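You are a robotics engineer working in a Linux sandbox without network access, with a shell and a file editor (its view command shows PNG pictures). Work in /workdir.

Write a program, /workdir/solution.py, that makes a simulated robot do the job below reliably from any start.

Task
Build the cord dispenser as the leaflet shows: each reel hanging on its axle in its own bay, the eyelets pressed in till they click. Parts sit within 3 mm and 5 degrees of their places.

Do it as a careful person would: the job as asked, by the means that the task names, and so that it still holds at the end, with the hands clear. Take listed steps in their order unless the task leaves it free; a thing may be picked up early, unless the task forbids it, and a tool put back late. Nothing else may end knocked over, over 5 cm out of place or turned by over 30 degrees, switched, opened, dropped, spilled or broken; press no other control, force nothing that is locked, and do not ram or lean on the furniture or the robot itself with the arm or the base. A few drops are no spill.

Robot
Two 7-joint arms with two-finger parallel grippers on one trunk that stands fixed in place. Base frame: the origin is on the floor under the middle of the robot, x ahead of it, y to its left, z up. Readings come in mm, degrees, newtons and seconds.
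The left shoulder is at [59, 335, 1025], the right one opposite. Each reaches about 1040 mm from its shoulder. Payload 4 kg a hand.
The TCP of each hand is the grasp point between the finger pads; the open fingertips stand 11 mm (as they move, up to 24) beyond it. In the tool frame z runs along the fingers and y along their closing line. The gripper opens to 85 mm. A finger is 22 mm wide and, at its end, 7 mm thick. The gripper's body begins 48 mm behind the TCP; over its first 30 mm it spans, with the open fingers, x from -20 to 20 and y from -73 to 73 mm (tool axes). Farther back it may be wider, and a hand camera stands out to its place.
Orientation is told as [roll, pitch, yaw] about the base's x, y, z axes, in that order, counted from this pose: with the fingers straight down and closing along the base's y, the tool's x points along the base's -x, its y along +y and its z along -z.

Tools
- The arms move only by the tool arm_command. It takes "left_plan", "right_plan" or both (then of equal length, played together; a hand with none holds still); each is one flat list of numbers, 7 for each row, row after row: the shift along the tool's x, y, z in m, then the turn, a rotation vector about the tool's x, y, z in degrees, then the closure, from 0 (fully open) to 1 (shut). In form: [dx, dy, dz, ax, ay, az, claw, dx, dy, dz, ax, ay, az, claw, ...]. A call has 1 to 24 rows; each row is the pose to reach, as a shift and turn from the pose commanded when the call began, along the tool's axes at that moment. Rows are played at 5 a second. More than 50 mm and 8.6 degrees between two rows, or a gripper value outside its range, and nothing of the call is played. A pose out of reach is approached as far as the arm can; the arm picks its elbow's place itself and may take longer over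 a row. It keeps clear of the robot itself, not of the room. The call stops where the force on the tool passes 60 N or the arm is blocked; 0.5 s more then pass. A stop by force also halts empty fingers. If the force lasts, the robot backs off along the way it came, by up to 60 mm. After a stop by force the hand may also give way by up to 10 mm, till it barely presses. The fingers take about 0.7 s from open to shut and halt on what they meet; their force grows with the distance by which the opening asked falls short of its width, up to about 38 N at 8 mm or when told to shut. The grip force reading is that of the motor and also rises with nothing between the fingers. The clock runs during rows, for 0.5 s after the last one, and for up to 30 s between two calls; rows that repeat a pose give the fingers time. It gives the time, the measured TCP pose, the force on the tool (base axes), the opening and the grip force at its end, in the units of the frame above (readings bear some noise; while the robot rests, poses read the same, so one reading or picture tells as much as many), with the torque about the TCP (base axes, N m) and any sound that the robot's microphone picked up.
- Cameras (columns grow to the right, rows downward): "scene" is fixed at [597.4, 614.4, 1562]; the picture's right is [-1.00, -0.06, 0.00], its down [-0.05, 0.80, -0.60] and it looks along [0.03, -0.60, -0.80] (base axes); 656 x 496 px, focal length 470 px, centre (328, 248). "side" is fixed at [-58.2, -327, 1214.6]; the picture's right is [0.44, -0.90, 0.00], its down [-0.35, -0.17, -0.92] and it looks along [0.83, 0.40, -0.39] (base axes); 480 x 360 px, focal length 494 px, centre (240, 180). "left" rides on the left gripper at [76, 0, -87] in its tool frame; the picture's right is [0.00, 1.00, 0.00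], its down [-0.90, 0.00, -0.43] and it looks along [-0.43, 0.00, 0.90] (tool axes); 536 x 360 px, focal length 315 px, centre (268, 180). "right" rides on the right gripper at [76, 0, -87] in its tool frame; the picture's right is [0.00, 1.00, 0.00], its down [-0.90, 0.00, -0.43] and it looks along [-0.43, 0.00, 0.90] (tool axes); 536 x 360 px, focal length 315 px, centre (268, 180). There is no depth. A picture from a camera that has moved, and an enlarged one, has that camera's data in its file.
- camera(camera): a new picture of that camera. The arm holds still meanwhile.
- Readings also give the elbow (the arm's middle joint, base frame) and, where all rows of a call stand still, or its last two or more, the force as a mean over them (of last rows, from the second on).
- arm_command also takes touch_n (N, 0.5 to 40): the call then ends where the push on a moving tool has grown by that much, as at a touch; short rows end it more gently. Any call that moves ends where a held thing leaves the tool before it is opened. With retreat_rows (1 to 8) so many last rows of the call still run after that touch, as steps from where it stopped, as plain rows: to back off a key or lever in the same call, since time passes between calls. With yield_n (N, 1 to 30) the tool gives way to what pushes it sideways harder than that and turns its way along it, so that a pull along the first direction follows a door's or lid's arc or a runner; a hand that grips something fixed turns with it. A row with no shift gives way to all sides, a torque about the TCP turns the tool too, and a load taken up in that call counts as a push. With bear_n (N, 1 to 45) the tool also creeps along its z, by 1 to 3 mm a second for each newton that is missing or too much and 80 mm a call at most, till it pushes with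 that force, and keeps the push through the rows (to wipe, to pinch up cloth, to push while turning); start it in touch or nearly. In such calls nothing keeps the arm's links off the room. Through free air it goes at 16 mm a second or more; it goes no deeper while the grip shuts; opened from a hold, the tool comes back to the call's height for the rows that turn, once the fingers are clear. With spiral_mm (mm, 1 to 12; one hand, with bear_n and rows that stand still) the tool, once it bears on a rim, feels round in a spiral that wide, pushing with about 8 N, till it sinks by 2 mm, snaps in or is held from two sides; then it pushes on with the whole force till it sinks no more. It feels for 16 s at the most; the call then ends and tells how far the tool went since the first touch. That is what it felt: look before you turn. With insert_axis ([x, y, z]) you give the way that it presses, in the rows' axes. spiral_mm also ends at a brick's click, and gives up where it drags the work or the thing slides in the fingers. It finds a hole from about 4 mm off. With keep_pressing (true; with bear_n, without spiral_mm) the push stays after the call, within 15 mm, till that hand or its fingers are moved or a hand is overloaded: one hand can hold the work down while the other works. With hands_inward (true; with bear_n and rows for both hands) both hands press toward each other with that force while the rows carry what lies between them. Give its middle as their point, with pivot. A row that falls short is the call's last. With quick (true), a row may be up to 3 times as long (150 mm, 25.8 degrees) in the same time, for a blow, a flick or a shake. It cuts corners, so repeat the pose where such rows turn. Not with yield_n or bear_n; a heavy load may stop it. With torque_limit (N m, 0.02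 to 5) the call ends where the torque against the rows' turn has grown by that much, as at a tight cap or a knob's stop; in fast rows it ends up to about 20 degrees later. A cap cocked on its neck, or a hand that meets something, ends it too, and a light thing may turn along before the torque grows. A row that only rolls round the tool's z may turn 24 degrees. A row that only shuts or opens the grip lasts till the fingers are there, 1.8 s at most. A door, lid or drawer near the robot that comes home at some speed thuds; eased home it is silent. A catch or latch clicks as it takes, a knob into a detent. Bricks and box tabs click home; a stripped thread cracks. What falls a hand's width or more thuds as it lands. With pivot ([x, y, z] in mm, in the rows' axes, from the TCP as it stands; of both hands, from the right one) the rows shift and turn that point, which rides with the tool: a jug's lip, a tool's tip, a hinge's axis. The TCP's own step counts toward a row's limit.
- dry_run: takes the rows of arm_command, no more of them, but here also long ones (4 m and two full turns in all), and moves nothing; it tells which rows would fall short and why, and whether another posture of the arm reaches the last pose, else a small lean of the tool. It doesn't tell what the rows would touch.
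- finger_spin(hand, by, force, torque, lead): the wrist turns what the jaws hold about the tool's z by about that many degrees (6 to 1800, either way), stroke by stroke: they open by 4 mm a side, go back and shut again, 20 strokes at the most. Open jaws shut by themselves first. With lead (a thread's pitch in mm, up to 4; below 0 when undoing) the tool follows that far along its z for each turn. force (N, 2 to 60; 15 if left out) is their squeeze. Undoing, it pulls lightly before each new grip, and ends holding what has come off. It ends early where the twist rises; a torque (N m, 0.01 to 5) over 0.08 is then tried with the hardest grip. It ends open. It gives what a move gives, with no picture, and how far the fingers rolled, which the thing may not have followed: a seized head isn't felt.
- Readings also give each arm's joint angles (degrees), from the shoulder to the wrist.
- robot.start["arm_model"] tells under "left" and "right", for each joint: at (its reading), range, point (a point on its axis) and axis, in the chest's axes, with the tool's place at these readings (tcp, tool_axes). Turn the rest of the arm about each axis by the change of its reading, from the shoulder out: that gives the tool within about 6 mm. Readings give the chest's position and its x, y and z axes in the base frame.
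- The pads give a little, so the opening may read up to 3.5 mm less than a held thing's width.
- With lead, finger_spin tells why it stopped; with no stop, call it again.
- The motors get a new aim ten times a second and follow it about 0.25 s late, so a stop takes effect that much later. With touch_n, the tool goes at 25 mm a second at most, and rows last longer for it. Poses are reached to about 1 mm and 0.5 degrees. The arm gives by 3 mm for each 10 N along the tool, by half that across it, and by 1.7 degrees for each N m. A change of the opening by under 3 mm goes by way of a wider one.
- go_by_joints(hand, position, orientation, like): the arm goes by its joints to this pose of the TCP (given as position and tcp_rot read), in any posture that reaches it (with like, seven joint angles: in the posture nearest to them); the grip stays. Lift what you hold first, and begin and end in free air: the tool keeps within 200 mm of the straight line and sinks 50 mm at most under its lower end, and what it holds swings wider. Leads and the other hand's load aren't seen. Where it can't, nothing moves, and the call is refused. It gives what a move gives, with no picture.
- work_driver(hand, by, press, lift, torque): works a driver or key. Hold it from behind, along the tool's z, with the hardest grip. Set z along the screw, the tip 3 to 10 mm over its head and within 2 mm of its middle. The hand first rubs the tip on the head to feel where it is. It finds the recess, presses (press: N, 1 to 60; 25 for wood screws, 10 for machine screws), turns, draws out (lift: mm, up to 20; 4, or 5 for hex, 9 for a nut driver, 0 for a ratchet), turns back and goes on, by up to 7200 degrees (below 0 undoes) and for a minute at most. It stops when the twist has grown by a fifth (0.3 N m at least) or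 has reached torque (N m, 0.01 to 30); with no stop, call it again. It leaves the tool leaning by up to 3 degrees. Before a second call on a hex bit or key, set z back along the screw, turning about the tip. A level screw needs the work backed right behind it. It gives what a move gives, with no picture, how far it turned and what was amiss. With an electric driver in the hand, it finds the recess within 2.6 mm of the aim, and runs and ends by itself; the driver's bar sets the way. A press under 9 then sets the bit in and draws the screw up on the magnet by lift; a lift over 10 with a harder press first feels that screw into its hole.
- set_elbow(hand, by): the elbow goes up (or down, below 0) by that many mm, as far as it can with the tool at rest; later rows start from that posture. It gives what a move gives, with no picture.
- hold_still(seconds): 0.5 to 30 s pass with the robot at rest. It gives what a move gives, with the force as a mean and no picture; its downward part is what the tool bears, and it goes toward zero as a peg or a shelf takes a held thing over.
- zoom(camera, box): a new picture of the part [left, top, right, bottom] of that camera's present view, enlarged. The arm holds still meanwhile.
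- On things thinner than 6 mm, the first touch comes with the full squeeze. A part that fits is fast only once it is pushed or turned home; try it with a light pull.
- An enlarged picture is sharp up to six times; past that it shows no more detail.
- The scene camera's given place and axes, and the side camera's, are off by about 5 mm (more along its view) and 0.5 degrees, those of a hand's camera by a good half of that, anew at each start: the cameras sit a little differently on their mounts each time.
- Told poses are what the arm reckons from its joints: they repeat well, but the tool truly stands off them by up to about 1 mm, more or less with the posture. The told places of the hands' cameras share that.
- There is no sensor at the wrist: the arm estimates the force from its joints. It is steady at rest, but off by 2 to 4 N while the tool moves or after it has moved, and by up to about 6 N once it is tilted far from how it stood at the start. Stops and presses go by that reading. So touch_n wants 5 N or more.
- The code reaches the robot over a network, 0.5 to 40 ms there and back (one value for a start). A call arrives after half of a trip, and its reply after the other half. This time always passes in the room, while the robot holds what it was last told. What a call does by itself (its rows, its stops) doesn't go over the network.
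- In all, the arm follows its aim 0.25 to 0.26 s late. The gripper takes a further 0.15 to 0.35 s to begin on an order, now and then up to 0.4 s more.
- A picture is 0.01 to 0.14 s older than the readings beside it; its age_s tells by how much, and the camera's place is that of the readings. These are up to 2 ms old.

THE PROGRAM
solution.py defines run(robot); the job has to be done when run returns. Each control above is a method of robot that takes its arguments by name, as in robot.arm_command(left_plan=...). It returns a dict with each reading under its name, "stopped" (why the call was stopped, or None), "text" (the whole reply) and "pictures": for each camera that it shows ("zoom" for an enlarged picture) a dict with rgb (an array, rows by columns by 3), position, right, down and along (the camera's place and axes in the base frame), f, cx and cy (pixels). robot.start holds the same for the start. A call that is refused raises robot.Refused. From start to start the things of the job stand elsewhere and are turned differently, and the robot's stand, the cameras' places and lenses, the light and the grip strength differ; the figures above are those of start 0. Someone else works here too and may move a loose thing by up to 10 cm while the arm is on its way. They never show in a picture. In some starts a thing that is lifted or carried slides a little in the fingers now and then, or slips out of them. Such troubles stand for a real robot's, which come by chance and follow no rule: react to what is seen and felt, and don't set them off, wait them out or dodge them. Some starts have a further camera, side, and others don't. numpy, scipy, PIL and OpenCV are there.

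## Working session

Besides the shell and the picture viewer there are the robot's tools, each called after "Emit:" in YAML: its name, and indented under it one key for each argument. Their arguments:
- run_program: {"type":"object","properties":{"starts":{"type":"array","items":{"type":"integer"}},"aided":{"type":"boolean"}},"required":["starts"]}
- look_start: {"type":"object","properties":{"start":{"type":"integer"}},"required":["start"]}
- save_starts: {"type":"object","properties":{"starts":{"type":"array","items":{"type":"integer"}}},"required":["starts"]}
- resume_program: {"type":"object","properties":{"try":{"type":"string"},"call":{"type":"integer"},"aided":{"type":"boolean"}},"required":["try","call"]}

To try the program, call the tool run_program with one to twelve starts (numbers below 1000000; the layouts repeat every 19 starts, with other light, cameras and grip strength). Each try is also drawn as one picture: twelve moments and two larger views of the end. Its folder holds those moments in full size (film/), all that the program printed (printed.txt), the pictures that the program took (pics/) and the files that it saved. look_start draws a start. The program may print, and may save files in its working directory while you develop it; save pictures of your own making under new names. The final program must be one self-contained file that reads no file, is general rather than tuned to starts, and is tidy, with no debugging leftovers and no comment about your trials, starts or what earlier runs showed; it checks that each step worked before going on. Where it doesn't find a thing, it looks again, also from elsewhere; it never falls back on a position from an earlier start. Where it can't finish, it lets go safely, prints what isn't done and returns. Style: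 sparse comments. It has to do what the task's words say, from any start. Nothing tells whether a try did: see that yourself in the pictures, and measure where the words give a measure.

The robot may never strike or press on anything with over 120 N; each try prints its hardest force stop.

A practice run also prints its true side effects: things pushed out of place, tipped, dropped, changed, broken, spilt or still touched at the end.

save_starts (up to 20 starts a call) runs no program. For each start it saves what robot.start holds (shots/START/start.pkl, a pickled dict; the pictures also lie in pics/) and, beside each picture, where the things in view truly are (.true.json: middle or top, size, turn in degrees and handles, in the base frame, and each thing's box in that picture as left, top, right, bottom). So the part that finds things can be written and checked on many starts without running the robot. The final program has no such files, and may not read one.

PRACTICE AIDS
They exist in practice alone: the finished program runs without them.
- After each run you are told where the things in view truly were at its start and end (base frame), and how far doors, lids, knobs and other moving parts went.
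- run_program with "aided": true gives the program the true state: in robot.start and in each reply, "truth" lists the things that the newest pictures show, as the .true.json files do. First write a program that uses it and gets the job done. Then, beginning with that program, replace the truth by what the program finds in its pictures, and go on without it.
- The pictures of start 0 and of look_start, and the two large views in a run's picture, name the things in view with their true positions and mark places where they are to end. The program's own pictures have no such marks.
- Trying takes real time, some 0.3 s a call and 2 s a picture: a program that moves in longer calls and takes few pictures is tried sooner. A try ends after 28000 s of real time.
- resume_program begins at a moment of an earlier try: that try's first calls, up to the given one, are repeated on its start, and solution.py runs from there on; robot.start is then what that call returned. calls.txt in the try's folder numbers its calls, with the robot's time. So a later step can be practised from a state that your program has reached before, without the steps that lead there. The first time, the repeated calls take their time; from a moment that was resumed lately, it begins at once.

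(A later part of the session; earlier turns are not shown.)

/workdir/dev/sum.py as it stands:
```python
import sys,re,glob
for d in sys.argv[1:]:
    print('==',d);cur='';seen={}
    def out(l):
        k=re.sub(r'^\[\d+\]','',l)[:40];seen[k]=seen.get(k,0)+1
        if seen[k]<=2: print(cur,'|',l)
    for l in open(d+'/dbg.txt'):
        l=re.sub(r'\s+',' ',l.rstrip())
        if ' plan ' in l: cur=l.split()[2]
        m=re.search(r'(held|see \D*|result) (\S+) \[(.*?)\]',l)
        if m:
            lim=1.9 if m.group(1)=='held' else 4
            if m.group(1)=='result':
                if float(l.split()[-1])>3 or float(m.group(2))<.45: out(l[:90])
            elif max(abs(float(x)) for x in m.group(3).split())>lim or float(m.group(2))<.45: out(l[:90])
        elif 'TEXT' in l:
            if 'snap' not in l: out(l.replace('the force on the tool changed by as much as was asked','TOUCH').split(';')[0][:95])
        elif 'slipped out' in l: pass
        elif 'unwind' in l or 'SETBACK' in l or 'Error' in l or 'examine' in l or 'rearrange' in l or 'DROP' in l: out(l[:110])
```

Emit:
run_program:
  starts: [20,21,22,24,25,26]
  aided: true

```text
start 20: the program ran to its end; ended at 1650 s after 921 calls; force stops 0; side effects: none; picture: runs/015_start20/film.png
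truly, at the start (base frame, mm): dispenser base middle [757.0, 37.0, 750.0], turned -98.0 degrees; side cheek middle [598.0, 184.0, 775.0], turned -70.0 degrees; side cheek middle [578.0, 269.0, 775.0], turned -91.0 degrees; side cheek middle [737.0, 216.0, 775.0], turned -98.0 degrees; side cheek middle [770.0, 281.0, 775.0], turned -96.0 degrees; steel axle middle [677.0, -274.0, 761.0], turned 169.0 degrees; red reel middle [680.0, -179.0, 776.0], turned -177.0 degrees; steel axle middle [731.0, -285.0, 761.0], turned 169.0 degrees; yellow reel middle [765.0, -174.0, 776.0], turned -177.0 degrees; steel axle middle [785.0, -296.0, 761.0], turned 169.0 degrees; blue reel middle [595.0, -184.0, 776.0], turned -177.0 degrees; guide rail middle [545.0, 21.0, 759.0], turned -98.0 degrees; tie rail middle [599.0, 13.0, 757.0], turned -98.0 degrees; cord eyelet middle [665.0, 377.0, 755.0], turned -79.0 degrees; cord eyelet middle [714.0, 386.0, 755.0], turned -79.0 degrees; cord eyelet middle [764.0, 395.0, 755.0], turned -79.0 degrees
truly, at the end (base frame, mm): dispenser base middle [798.0, 34.0, 750.0], turned -84.0 degrees; side cheek middle [787.0, 138.0, 783.0], turned -84.0 degrees; side cheek middle [802.0, -1.0, 783.0], turned -84.0 degrees; side cheek middle [810.0, -70.0, 783.0], turned -84.0 degrees; side cheek middle [794.0, 69.0, 783.0], turned -84.0 degrees; steel axle middle [520.0, -57.0, 745.0], turned 116.0 degrees; red reel middle [677.0, -175.0, 776.0], turned -174.0 degrees; steel axle middle [727.0, -242.0, 755.0], turned 169.0 degrees; yellow reel middle [764.0, -175.0, 775.0], turned -177.0 degrees; steel axle middle [559.0, 35.0, 749.0], turned -54.0 degrees; blue reel middle [811.0, -33.0, 787.0], turned -174.0 degrees; guide rail middle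 [686.0, -44.0, 755.0], turned -78.0 degrees; tie rail middle [843.0, 39.0, 783.0], turned -84.0 degrees; cord eyelet middle [708.0, -110.0, 758.0], turned -78.0 degrees; cord eyelet middle [680.0, 27.0, 753.0], turned -78.0 degrees; cord eyelet middle [694.0, -42.0, 755.0], turned -78.0 degrees
FAILED red reel the red reel has no axle in it
FAILED yellow reel the base was not where it had been
FAILED blue reel the blue reel cannot be grasped where it lies

start 21: the program ran to its end; ended at 3101 s after 1295 calls; force stops 0; side effects: none; picture: runs/015_start21/film.png
truly, at the start (base frame, mm): dispenser base middle [764.0, 43.0, 750.0], turned -94.0 degrees; side cheek middle [587.0, 190.0, 775.0], turned -89.0 degrees; side cheek middle [579.0, 257.0, 775.0], turned -88.0 degrees; side cheek middle [722.0, 218.0, 775.0], turned -83.0 degrees; side cheek middle [767.0, 276.0, 775.0], turned -95.0 degrees; steel axle middle [609.0, -301.0, 761.0], turned -166.0 degrees; red reel middle [721.0, -160.0, 776.0], turned -172.0 degrees; steel axle middle [663.0, -288.0, 761.0], turned -166.0 degrees; yellow reel middle [805.0, -148.0, 776.0], turned -172.0 degrees; steel axle middle [716.0, -275.0, 761.0], turned -166.0 degrees; blue reel middle [637.0, -172.0, 776.0], turned -172.0 degrees; guide rail middle [564.0, 38.0, 759.0], turned -99.0 degrees; tie rail middle [617.0, 29.0, 757.0], turned -99.0 degrees; cord eyelet middle [602.0, 377.0, 755.0], turned -111.0 degrees; cord eyelet middle [648.0, 359.0, 755.0], turned -111.0 degrees; cord eyelet middle [695.0, 341.0, 755.0], turned -111.0 degrees
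truly, at the end (base frame, mm): dispenser base middle [765.0, 42.0, 750.0], turned -93.0 degrees; side cheek middle [760.0, -63.0, 783.0], turned -93.0 degrees; side cheek middle [767.0, 77.0, 783.0], turned -93.0 degrees; side cheek middle [763.0, 7.0, 783.0], turned -93.0 degrees; side cheek middle [771.0, 147.0, 783.0], turned -93.0 degrees; steel axle middle [766.0, 42.0, 804.0], turned -3.0 degrees; red reel middle [720.0, -158.0, 776.0], turned -174.0 degrees; steel axle middle [720.0, -158.0, 775.0], turned -174.0 degrees; yellow reel middle [766.0, 42.0, 803.0], turned 177.0 degrees; steel axle middle [762.0, -28.0, 804.0], turned -3.0 degrees; blue reel middle [762.0, -27.0, 803.0], turned 177.0 degrees; guide rail middle [720.0, 44.0, 785.0], turned -93.0 degrees; tie rail middle [810.0, 39.0, 783.0], turned 87.0 degrees; cord eyelet middle [628.0, 134.0, 749.0], turned -28.0 degrees; cord eyelet middle [654.0, 261.0, 749.0], turned -1.0 degrees; cord eyelet middle [716.0, -26.0, 793.0], turned -122.0 degrees
FAILED eyelet no eyelet is to be found
FAILED red reel the red reel has slipped out of the fingers

start 22: the program ran to its end; ended at 3436 s after 1566 calls; force stops 0; side effects: none; picture: runs/015_start22/film.png
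truly, at the start (base frame, mm): dispenser base middle [730.0, 45.0, 750.0], turned -94.0 degrees; side cheek middle [599.0, 229.0, 775.0], turned -92.0 degrees; side cheek middle [583.0, 288.0, 775.0], turned -94.0 degrees; side cheek middle [758.0, 216.0, 775.0], turned -79.0 degrees; side cheek middle [820.0, 288.0, 775.0], turned -84.0 degrees; steel axle middle [632.0, -304.0, 761.0], turned -169.0 degrees; red reel middle [625.0, -174.0, 776.0], turned -173.0 degrees; steel axle middle [686.0, -294.0, 761.0], turned -169.0 degrees; yellow reel middle [710.0, -163.0, 776.0], turned -173.0 degrees; steel axle middle [740.0, -283.0, 761.0], turned -169.0 degrees; blue reel middle [541.0, -184.0, 776.0], turned -173.0 degrees; guide rail middle [532.0, 53.0, 759.0], turned -83.0 degrees; tie rail middle [586.0, 60.0, 757.0], turned -83.0 degrees; cord eyelet middle [670.0, 399.0, 755.0], turned -124.0 degrees; cord eyelet middle [712.0, 371.0, 755.0], turned -124.0 degrees; cord eyelet middle [753.0, 343.0, 755.0], turned -124.0 degrees
truly, at the end (base frame, mm): dispenser base middle [731.0, 45.0, 750.0], turned -94.0 degrees; side cheek middle [734.0, 80.0, 783.0], turned -94.0 degrees; side cheek middle [728.0, 10.0, 783.0], turned -94.0 degrees; side cheek middle [723.0, -60.0, 783.0], turned -94.0 degrees; side cheek middle [739.0, 150.0, 783.0], turned -94.0 degrees; steel axle middle [575.0, -286.0, 745.0], turned -174.0 degrees; red reel middle [619.0, -62.0, 763.0], turned -155.0 degrees; steel axle middle [726.0, -25.0, 804.0], turned -4.0 degrees; yellow reel middle [709.0, -162.0, 776.0], turned -173.0 degrees; steel axle middle [641.0, -20.0, 745.0], turned -165.0 degrees; blue reel middle [726.0, -25.0, 803.0], turned 177.0 degrees; guide rail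 middle [686.0, 48.0, 785.0], turned -94.0 degrees; tie rail middle [776.0, 42.0, 783.0], turned -94.0 degrees; cord eyelet middle [677.0, 243.0, 749.0], turned -177.0 degrees; cord eyelet middle [686.0, 48.0, 793.0], turned -138.0 degrees; cord eyelet middle [681.0, -22.0, 793.0], turned -143.0 degrees
FAILED eyelet no eyelet is to be found
FAILED red reel something has slipped out of the right hand
FAILED yellow reel the yellow reel has no axle in it

start 24: the program ran to its end; ended at 1558 s after 782 calls; force stops 0; side effects: none; picture: runs/015_start24/film.png
truly, at the start (base frame, mm): dispenser base middle [741.0, 30.0, 750.0], turned -104.0 degrees; side cheek middle [618.0, 218.0, 775.0], turned -76.0 degrees; side cheek middle [576.0, 277.0, 775.0], turned -88.0 degrees; side cheek middle [748.0, 208.0, 775.0], turned -82.0 degrees; side cheek middle [718.0, 281.0, 775.0], turned -79.0 degrees; steel axle middle [560.0, -288.0, 761.0], turned 177.0 degrees; red reel middle [669.0, -178.0, 776.0], turned 173.0 degrees; steel axle middle [615.0, -291.0, 761.0], turned 177.0 degrees; yellow reel middle [753.0, -189.0, 776.0], turned 173.0 degrees; steel axle middle [669.0, -294.0, 761.0], turned 177.0 degrees; blue reel middle [584.0, -167.0, 776.0], turned 173.0 degrees; guide rail middle [557.0, 51.0, 759.0], turned -90.0 degrees; tie rail middle [611.0, 51.0, 757.0], turned -90.0 degrees; cord eyelet middle [582.0, 381.0, 755.0], turned -98.0 degrees; cord eyelet middle [632.0, 374.0, 755.0], turned -98.0 degrees; cord eyelet middle [681.0, 367.0, 755.0], turned -98.0 degrees
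truly, at the end (base frame, mm): dispenser base middle [745.0, 29.0, 750.0], turned -106.0 degrees; side cheek middle [754.0, 62.0, 783.0], turned -105.0 degrees; side cheek middle [735.0, -5.0, 783.0], turned -105.0 degrees; side cheek middle [716.0, -73.0, 783.0], turned -105.0 degrees; side cheek middle [772.0, 130.0, 783.0], turned -105.0 degrees; steel axle middle [726.0, -39.0, 804.0], turned 165.0 degrees; red reel middle [762.0, 96.0, 803.0], turned -16.0 degrees; yellow reel middle [744.0, 29.0, 803.0], turned 165.0 degrees; steel axle middle [763.0, 96.0, 804.0], turned 164.0 degrees; blue reel middle [726.0, -39.0, 803.0], turned 165.0 degrees; guide rail middle [700.0, 40.0, 785.0], turned -105.0 degrees; tie rail middle [788.0, 17.0, 783.0], turned -105.0 degrees; cord eyelet middle [646.0, 168.0, 749.0], turned -180.0 degrees; cord eyelet middle [700.0, 40.0, 793.0], turned -108.0 degrees; cord eyelet middle [682.0, -27.0, 793.0], turned -122.0 degrees; eyelet block middle [631.0, 374.0, 747.0], turned -98.0 degrees
FAILED eyelet no eyelet is to be found

start 25: the program ran to its end; ended at 2953 s after 1406 calls; force stops 0; side effects: cd guide on the floor; picture: runs/015_start25/film.png
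truly, at the start (base frame, mm): dispenser base middle [730.0, 27.0, 750.0], turned -92.0 degrees; side cheek middle [576.0, 170.0, 775.0], turned -102.0 degrees; side cheek middle [608.0, 268.0, 775.0], turned -100.0 degrees; side cheek middle [744.0, 202.0, 775.0], turned -81.0 degrees; side cheek middle [800.0, 264.0, 775.0], turned -71.0 degrees; steel axle middle [592.0, -265.0, 761.0], turned 153.0 degrees; red reel middle [721.0, -180.0, 776.0], turned 177.0 degrees; steel axle middle [641.0, -290.0, 761.0], turned 153.0 degrees; yellow reel middle [806.0, -185.0, 776.0], turned 177.0 degrees; steel axle middle [690.0, -315.0, 761.0], turned 153.0 degrees; blue reel middle [636.0, -175.0, 776.0], turned 177.0 degrees; guide rail middle [526.0, -6.0, 759.0], turned -91.0 degrees; tie rail middle [580.0, -7.0, 757.0], turned -91.0 degrees; cord eyelet middle [636.0, 354.0, 755.0], turned -60.0 degrees; cord eyelet middle [679.0, 379.0, 755.0], turned -60.0 degrees; cord eyelet middle [722.0, 404.0, 755.0], turned -60.0 degrees
truly, at the end (base frame, mm): dispenser base middle [774.0, -22.0, 750.0], turned -100.0 degrees; side cheek middle [780.0, 13.0, 783.0], turned -101.0 degrees; side cheek middle [782.0, -110.0, 795.0], turned -123.0 degrees; side cheek middle [768.0, -56.0, 783.0], turned -100.0 degrees; side cheek middle [794.0, 82.0, 783.0], turned -100.0 degrees; steel axle middle [760.0, -172.0, 771.0], turned -39.0 degrees; red reel middle [788.0, 49.0, 803.0], turned 168.0 degrees; steel axle middle [695.0, -112.0, 786.0], turned 175.0 degrees; yellow reel middle [760.0, -174.0, 773.0], turned -167.0 degrees; blue reel middle [695.0, -112.0, 787.0], turned 175.0 degrees; guide rail middle [372.0, -206.0, 11.0], turned -6.0 degrees; tie rail middle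 [829.0, -30.0, 795.0], turned -95.0 degrees; cord eyelet middle [725.0, -11.0, 770.0], turned -12.0 degrees; cord eyelet middle [679.0, 379.0, 755.0], turned -60.0 degrees; cord eyelet middle [722.0, 404.0, 755.0], turned -60.0 degrees; eyelet block middle [679.0, 379.0, 747.0], turned -60.0 degrees
FAILED guide rail no guide rail is to be found
FAILED eyelet the eyelet has slipped out of the fingers
FAILED yellow reel something has slipped out of the right hand
FAILED blue reel no blue reel is to be found

start 26: the program ran to its end; ended at 1705 s after 913 calls; force stops 0; side effects: none; picture: runs/015_start26/film.png
truly, at the start (base frame, mm): dispenser base middle [723.0, 44.0, 750.0], turned -94.0 degrees; side cheek middle [564.0, 200.0, 775.0], turned -100.0 degrees; side cheek middle [623.0, 266.0, 775.0], turned -93.0 degrees; side cheek middle [838.0, 209.0, 775.0], turned -89.0 degrees; side cheek middle [793.0, 272.0, 775.0], turned -84.0 degrees; steel axle middle [642.0, -284.0, 761.0], turned 168.0 degrees; red reel middle [670.0, -171.0, 776.0], turned 179.0 degrees; steel axle middle [696.0, -295.0, 761.0], turned 168.0 degrees; yellow reel middle [755.0, -172.0, 776.0], turned 179.0 degrees; steel axle middle [749.0, -307.0, 761.0], turned 168.0 degrees; blue reel middle [585.0, -169.0, 776.0], turned 179.0 degrees; guide rail middle [556.0, 14.0, 759.0], turned -88.0 degrees; tie rail middle [610.0, 15.0, 757.0], turned -88.0 degrees; cord eyelet middle [618.0, 326.0, 755.0], turned -81.0 degrees; cord eyelet middle [667.0, 334.0, 755.0], turned -81.0 degrees; cord eyelet middle [717.0, 342.0, 755.0], turned -81.0 degrees
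truly, at the end (base frame, mm): dispenser base middle [723.0, 44.0, 750.0], turned -94.0 degrees; side cheek middle [721.0, 10.0, 783.0], turned -94.0 degrees; side cheek middle [726.0, 80.0, 783.0], turned -94.0 degrees; side cheek middle [731.0, 149.0, 783.0], turned -94.0 degrees; side cheek middle [716.0, -60.0, 783.0], turned -94.0 degrees; steel axle middle [723.0, 46.0, 804.0], turned -4.0 degrees; red reel middle [673.0, -117.0, 772.0], turned 173.0 degrees; steel axle middle [673.0, -109.0, 770.0], turned 177.0 degrees; yellow reel middle [723.0, 45.0, 803.0], turned 176.0 degrees; steel axle middle [719.0, -26.0, 804.0], turned -4.0 degrees; blue reel middle [719.0, -26.0, 803.0], turned 177.0 degrees; guide rail middle [678.0, 47.0, 785.0], turned -94.0 degrees; tie rail middle [769.0, 41.0, 783.0], turned -94.0 degrees; cord eyelet middle [643.0, 222.0, 750.0], turned 114.0 degrees; cord eyelet middle [678.0, 259.0, 748.0], turned -73.0 degrees; cord eyelet middle [810.0, 288.0, 749.0], turned 37.0 degrees
FAILED eyelet the eyelet has slipped out of the fingers
FAILED red reel the red reel has slipped out of the fingers
```

```bash
cd /workdir; cat > dev/s.sh <<'E'
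cd /workdir; python3 dev/sum.py runs/$1 2>&1 | sed 's/^[a-z]* | //' | awk -F'[][]' -v a=${2:-0} -v b=${3:-9999} '$2>=a&&$2<=b' | grep -v "False" | sed -E 's/TEXT \["stopped in row [0-9]+ \((left|right) hand\): //; s/([ [-][0-9]{2,})\.[0-9]*/\1/g; s/SETBACK /! /' | cut -c1-90
E
sh dev/s.sh 015_start20 | head -48
```

```text
[30] held 0.69 [ 0.18 -0.07 -2.78 -0.05 0.37 -0.05] gap 17
[99] TEXT ['stopped in row 1 (left hand): the held thing left the tool
[108] examine cheek 0.64 [596 182 740 -0. 0. 18] True
[124] TOUCH
[156] result 0.68 [-0.66 -1.22 1.96 -0.51 -2.7 -0.18] 3.99
[264] see axle 0.43 [-2.44 0.27 -0.04 0.01 0. 0.44] [ 730 -284 760] 0.83
[270] DROP axle [ 683 -247 792]
[289] examine axle 0.54 [ 727 -241 754 4.2 28 160] True
[299] DROP axle [ 683 -247 787]
[326] ! the red reel has no axle in it
[353] ! the red reel has no axle in it
[434] ! FAILED red reel the red reel has no axle in it
[455] examine axle 0.66 [ 681 -235 755 0.11 -33 -176] True
[500] DROP yellow reel [ 763 -125 866]
[512] examine yellow reel 0.74 [ 762 -116 771 1.14 16 171] True
[521] TEXT ['stopped in row 1 (right hand): the held thing left the tool
[522] TOUCH
[523] TOUCH
[524] TEXT ['stopped in row 4 (right hand): the held thing left the tool
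[525] rearrange yellow reel right 15 [ 764 -174 776 -0. 0. -176] [28 -4.06 0. ] [39 2.14 -
[529] see yellow reel 0.77 [-2.72 4.02 -0.45 -0.16 -0. 2.28] [ 764 -121 772] 0.89
[563] DROP yellow reel [ 762 -128 868]
[575] examine yellow reel 0.76 [ 762 -118 771 -10 -0.07 0.73] True
[585] TOUCH
[586] TOUCH
[587] rearrange yellow reel right 15 [ 764 -174 776 -0. 0. -176] [29 0.37 -0. ] [39 2.14 -
[588] TEXT ['stopped in row 8 (right hand): the held thing left the tool
[588] rearrange yellow reel right 15 [ 764 -174 776 -0. 0. -176] [29 0.37 -0. ] [39 2.14 -
[622] DROP yellow reel [ 762 -128 832]
[634] examine yellow reel 0.83 [ 762 -122 771 0.05 16 178] True
[640] rearrange yellow reel right 15 [ 764 -174 776 -0. 0. -176] [29 -0.19 0. ] [39 2.14 -
[681] TEXT ['heard: thud']
[682] ! the base was not where it had been
[682] ! FAILED yellow reel the base was not where it had been
[751] TEXT ['heard: thud']
[759] ! the base was not where it had been
[789] result 0.48 [-1.37 -1.4 -5.73 0.29 0. -0.28] 6.24
[792] result 0.4 [ 2.26 1.87 -3.81 0.22 0. -0.61] 4.99
[794] result 0.36 [ 2.25 1.83 -3.19 0.1 0. -0.37] 4.44
[794] ! the blue reel has not gone home
[805] examine blue reel 0.8 [ 811 -30 787 -0. 0. -173] True
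[817] ! the blue reel cannot be grasped where it lies
[830] examine blue reel 0.84 [810 -24 787 0. 0. 6.4 ] True
[836] ! the blue reel cannot be grasped where it lies
[847] examine blue reel 0.81 [811 -24 787 0. 0. 6.17] True
[864] see blue reel 0.49 [-0.82 -4.55 0. 0. 0. -0.05] [810 -29 787] 0.91
[868] ! the blue reel cannot be reached by the fingers
[881] examine blue reel 0.81 [811 -32 787 0. 0. 6.17] True
```

```bash
cd /workdir && sh dev/s.sh 015_start25 | head -30
```

```text
[30] examine axle 0.65 [ 690 -314 761 0. 0. 153] True
[41] examine axle 0.75 [ 641 -290 761 0. 0. 153] True
[51] examine axle 0.73 [ 592 -265 761 0. 0. 153] True
[70] TOUCH
[71] TOUCH
[94] TEXT ['heard: thud']
[95] DROP cheek [758 217 827]
[104] examine cheek 0.41 [760 258 740 0. 0. 20] True
[140] DROP cheek [738 128 778]
[150] examine cheek 0.7 [742 197 747 60 -0.78 -1.27] True
[150] rearrange cheek left 13 [575 168 740 -0. -0. -11] [ 5.88 -0.17 0. ] [-53 11 0. ]
[181] DROP cheek [753 204 778]
[191] examine cheek 0.49 [ 757 205 740 -0. 0. -161] True
[200] TEXT ['stopped in row 1 (left hand): the held thing left the tool
[210] examine cheek 0.55 [ 755 206 740 -0. 0. -160] True
[220] DROP cheek [749 163 778]
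[231] examine cheek 0.59 [753 205 749 63 4.81 7.97] True
[231] rearrange cheek left 26 [789 283 749 80 -46 -46] [-26 -4.15 0. ] [ 0. -0. 0.]
[259] examine cheek 0.6 [791 283 751 82 -48 -45] True
[278] TOUCH
[284] result 0.6 [-1.6 -0.07 1.03 0.01 1.65 -0.11] 3.03
[289] rearrange cheek left 12 [575 168 740 -0. -0. -11] [ 18 -32 0. ] [-53 11 0. ]
[294] see cheek 0.2 [-1.37 -0.22 1.68 0.11 -0.02 0.18] [788 284 751 ] 0.87
[294] ! the cheek is not where it was
[305] examine cheek 0.59 [791 283 751 81 -48 -45] True
[305] rearrange cheek left 12 [575 168 740 -0. -0. -11] [ 17 -31 0. ] [-53 11 0. ]
[309] see cheek 0.39 [-0.85 -0.2 1.81 0.09 -0.43 -0.09] [789 283 750] 0.89
[320] held 0.6 [-0.01 -1.55 -1.49 -1.95 0.1 -0.26] gap 44
[336] DROP cheek [668 147 778]
[347] examine cheek 0.47 [632 157 754 -19 -1.82 166] True
```

```bash
cd /workdir && ls && wc -l src/* && cat dev/b.sh dev/bd.sh dev/s.sh
```

```text
dev
pics
runs
shots
solution.py
src
start0
   69 src/10_geom.py
  227 src/20_shapes.py
  138 src/30_fit.py
  281 src/40_search.py
  194 src/50_arm.py
  214 src/55_bench.py
  580 src/60_job.py
 1703 total
cd /workdir; cat src/*.py dev/tail.py > solution.py; python3 solution.py
cd /workdir; (cat src/*.py; echo; echo "SEED, SPAN, RATE = $1"; cat dev/drops.py dev/tail.py) > solution.py; python3 solution.py 2>&1 | tail -3
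cd /workdir; python3 dev/sum.py runs/$1 2>&1 | sed 's/^[a-z]* | //' | awk -F'[][]' -v a=${2:-0} -v b=${3:-9999} '$2>=a&&$2<=b' | grep -v "False" | sed -E 's/TEXT \["stopped in row [0-9]+ \((left|right) hand\): //; s/([ [-][0-9]{2,})\.[0-9]*/\1/g; s/SETBACK /! /' | cut -c1-90
```

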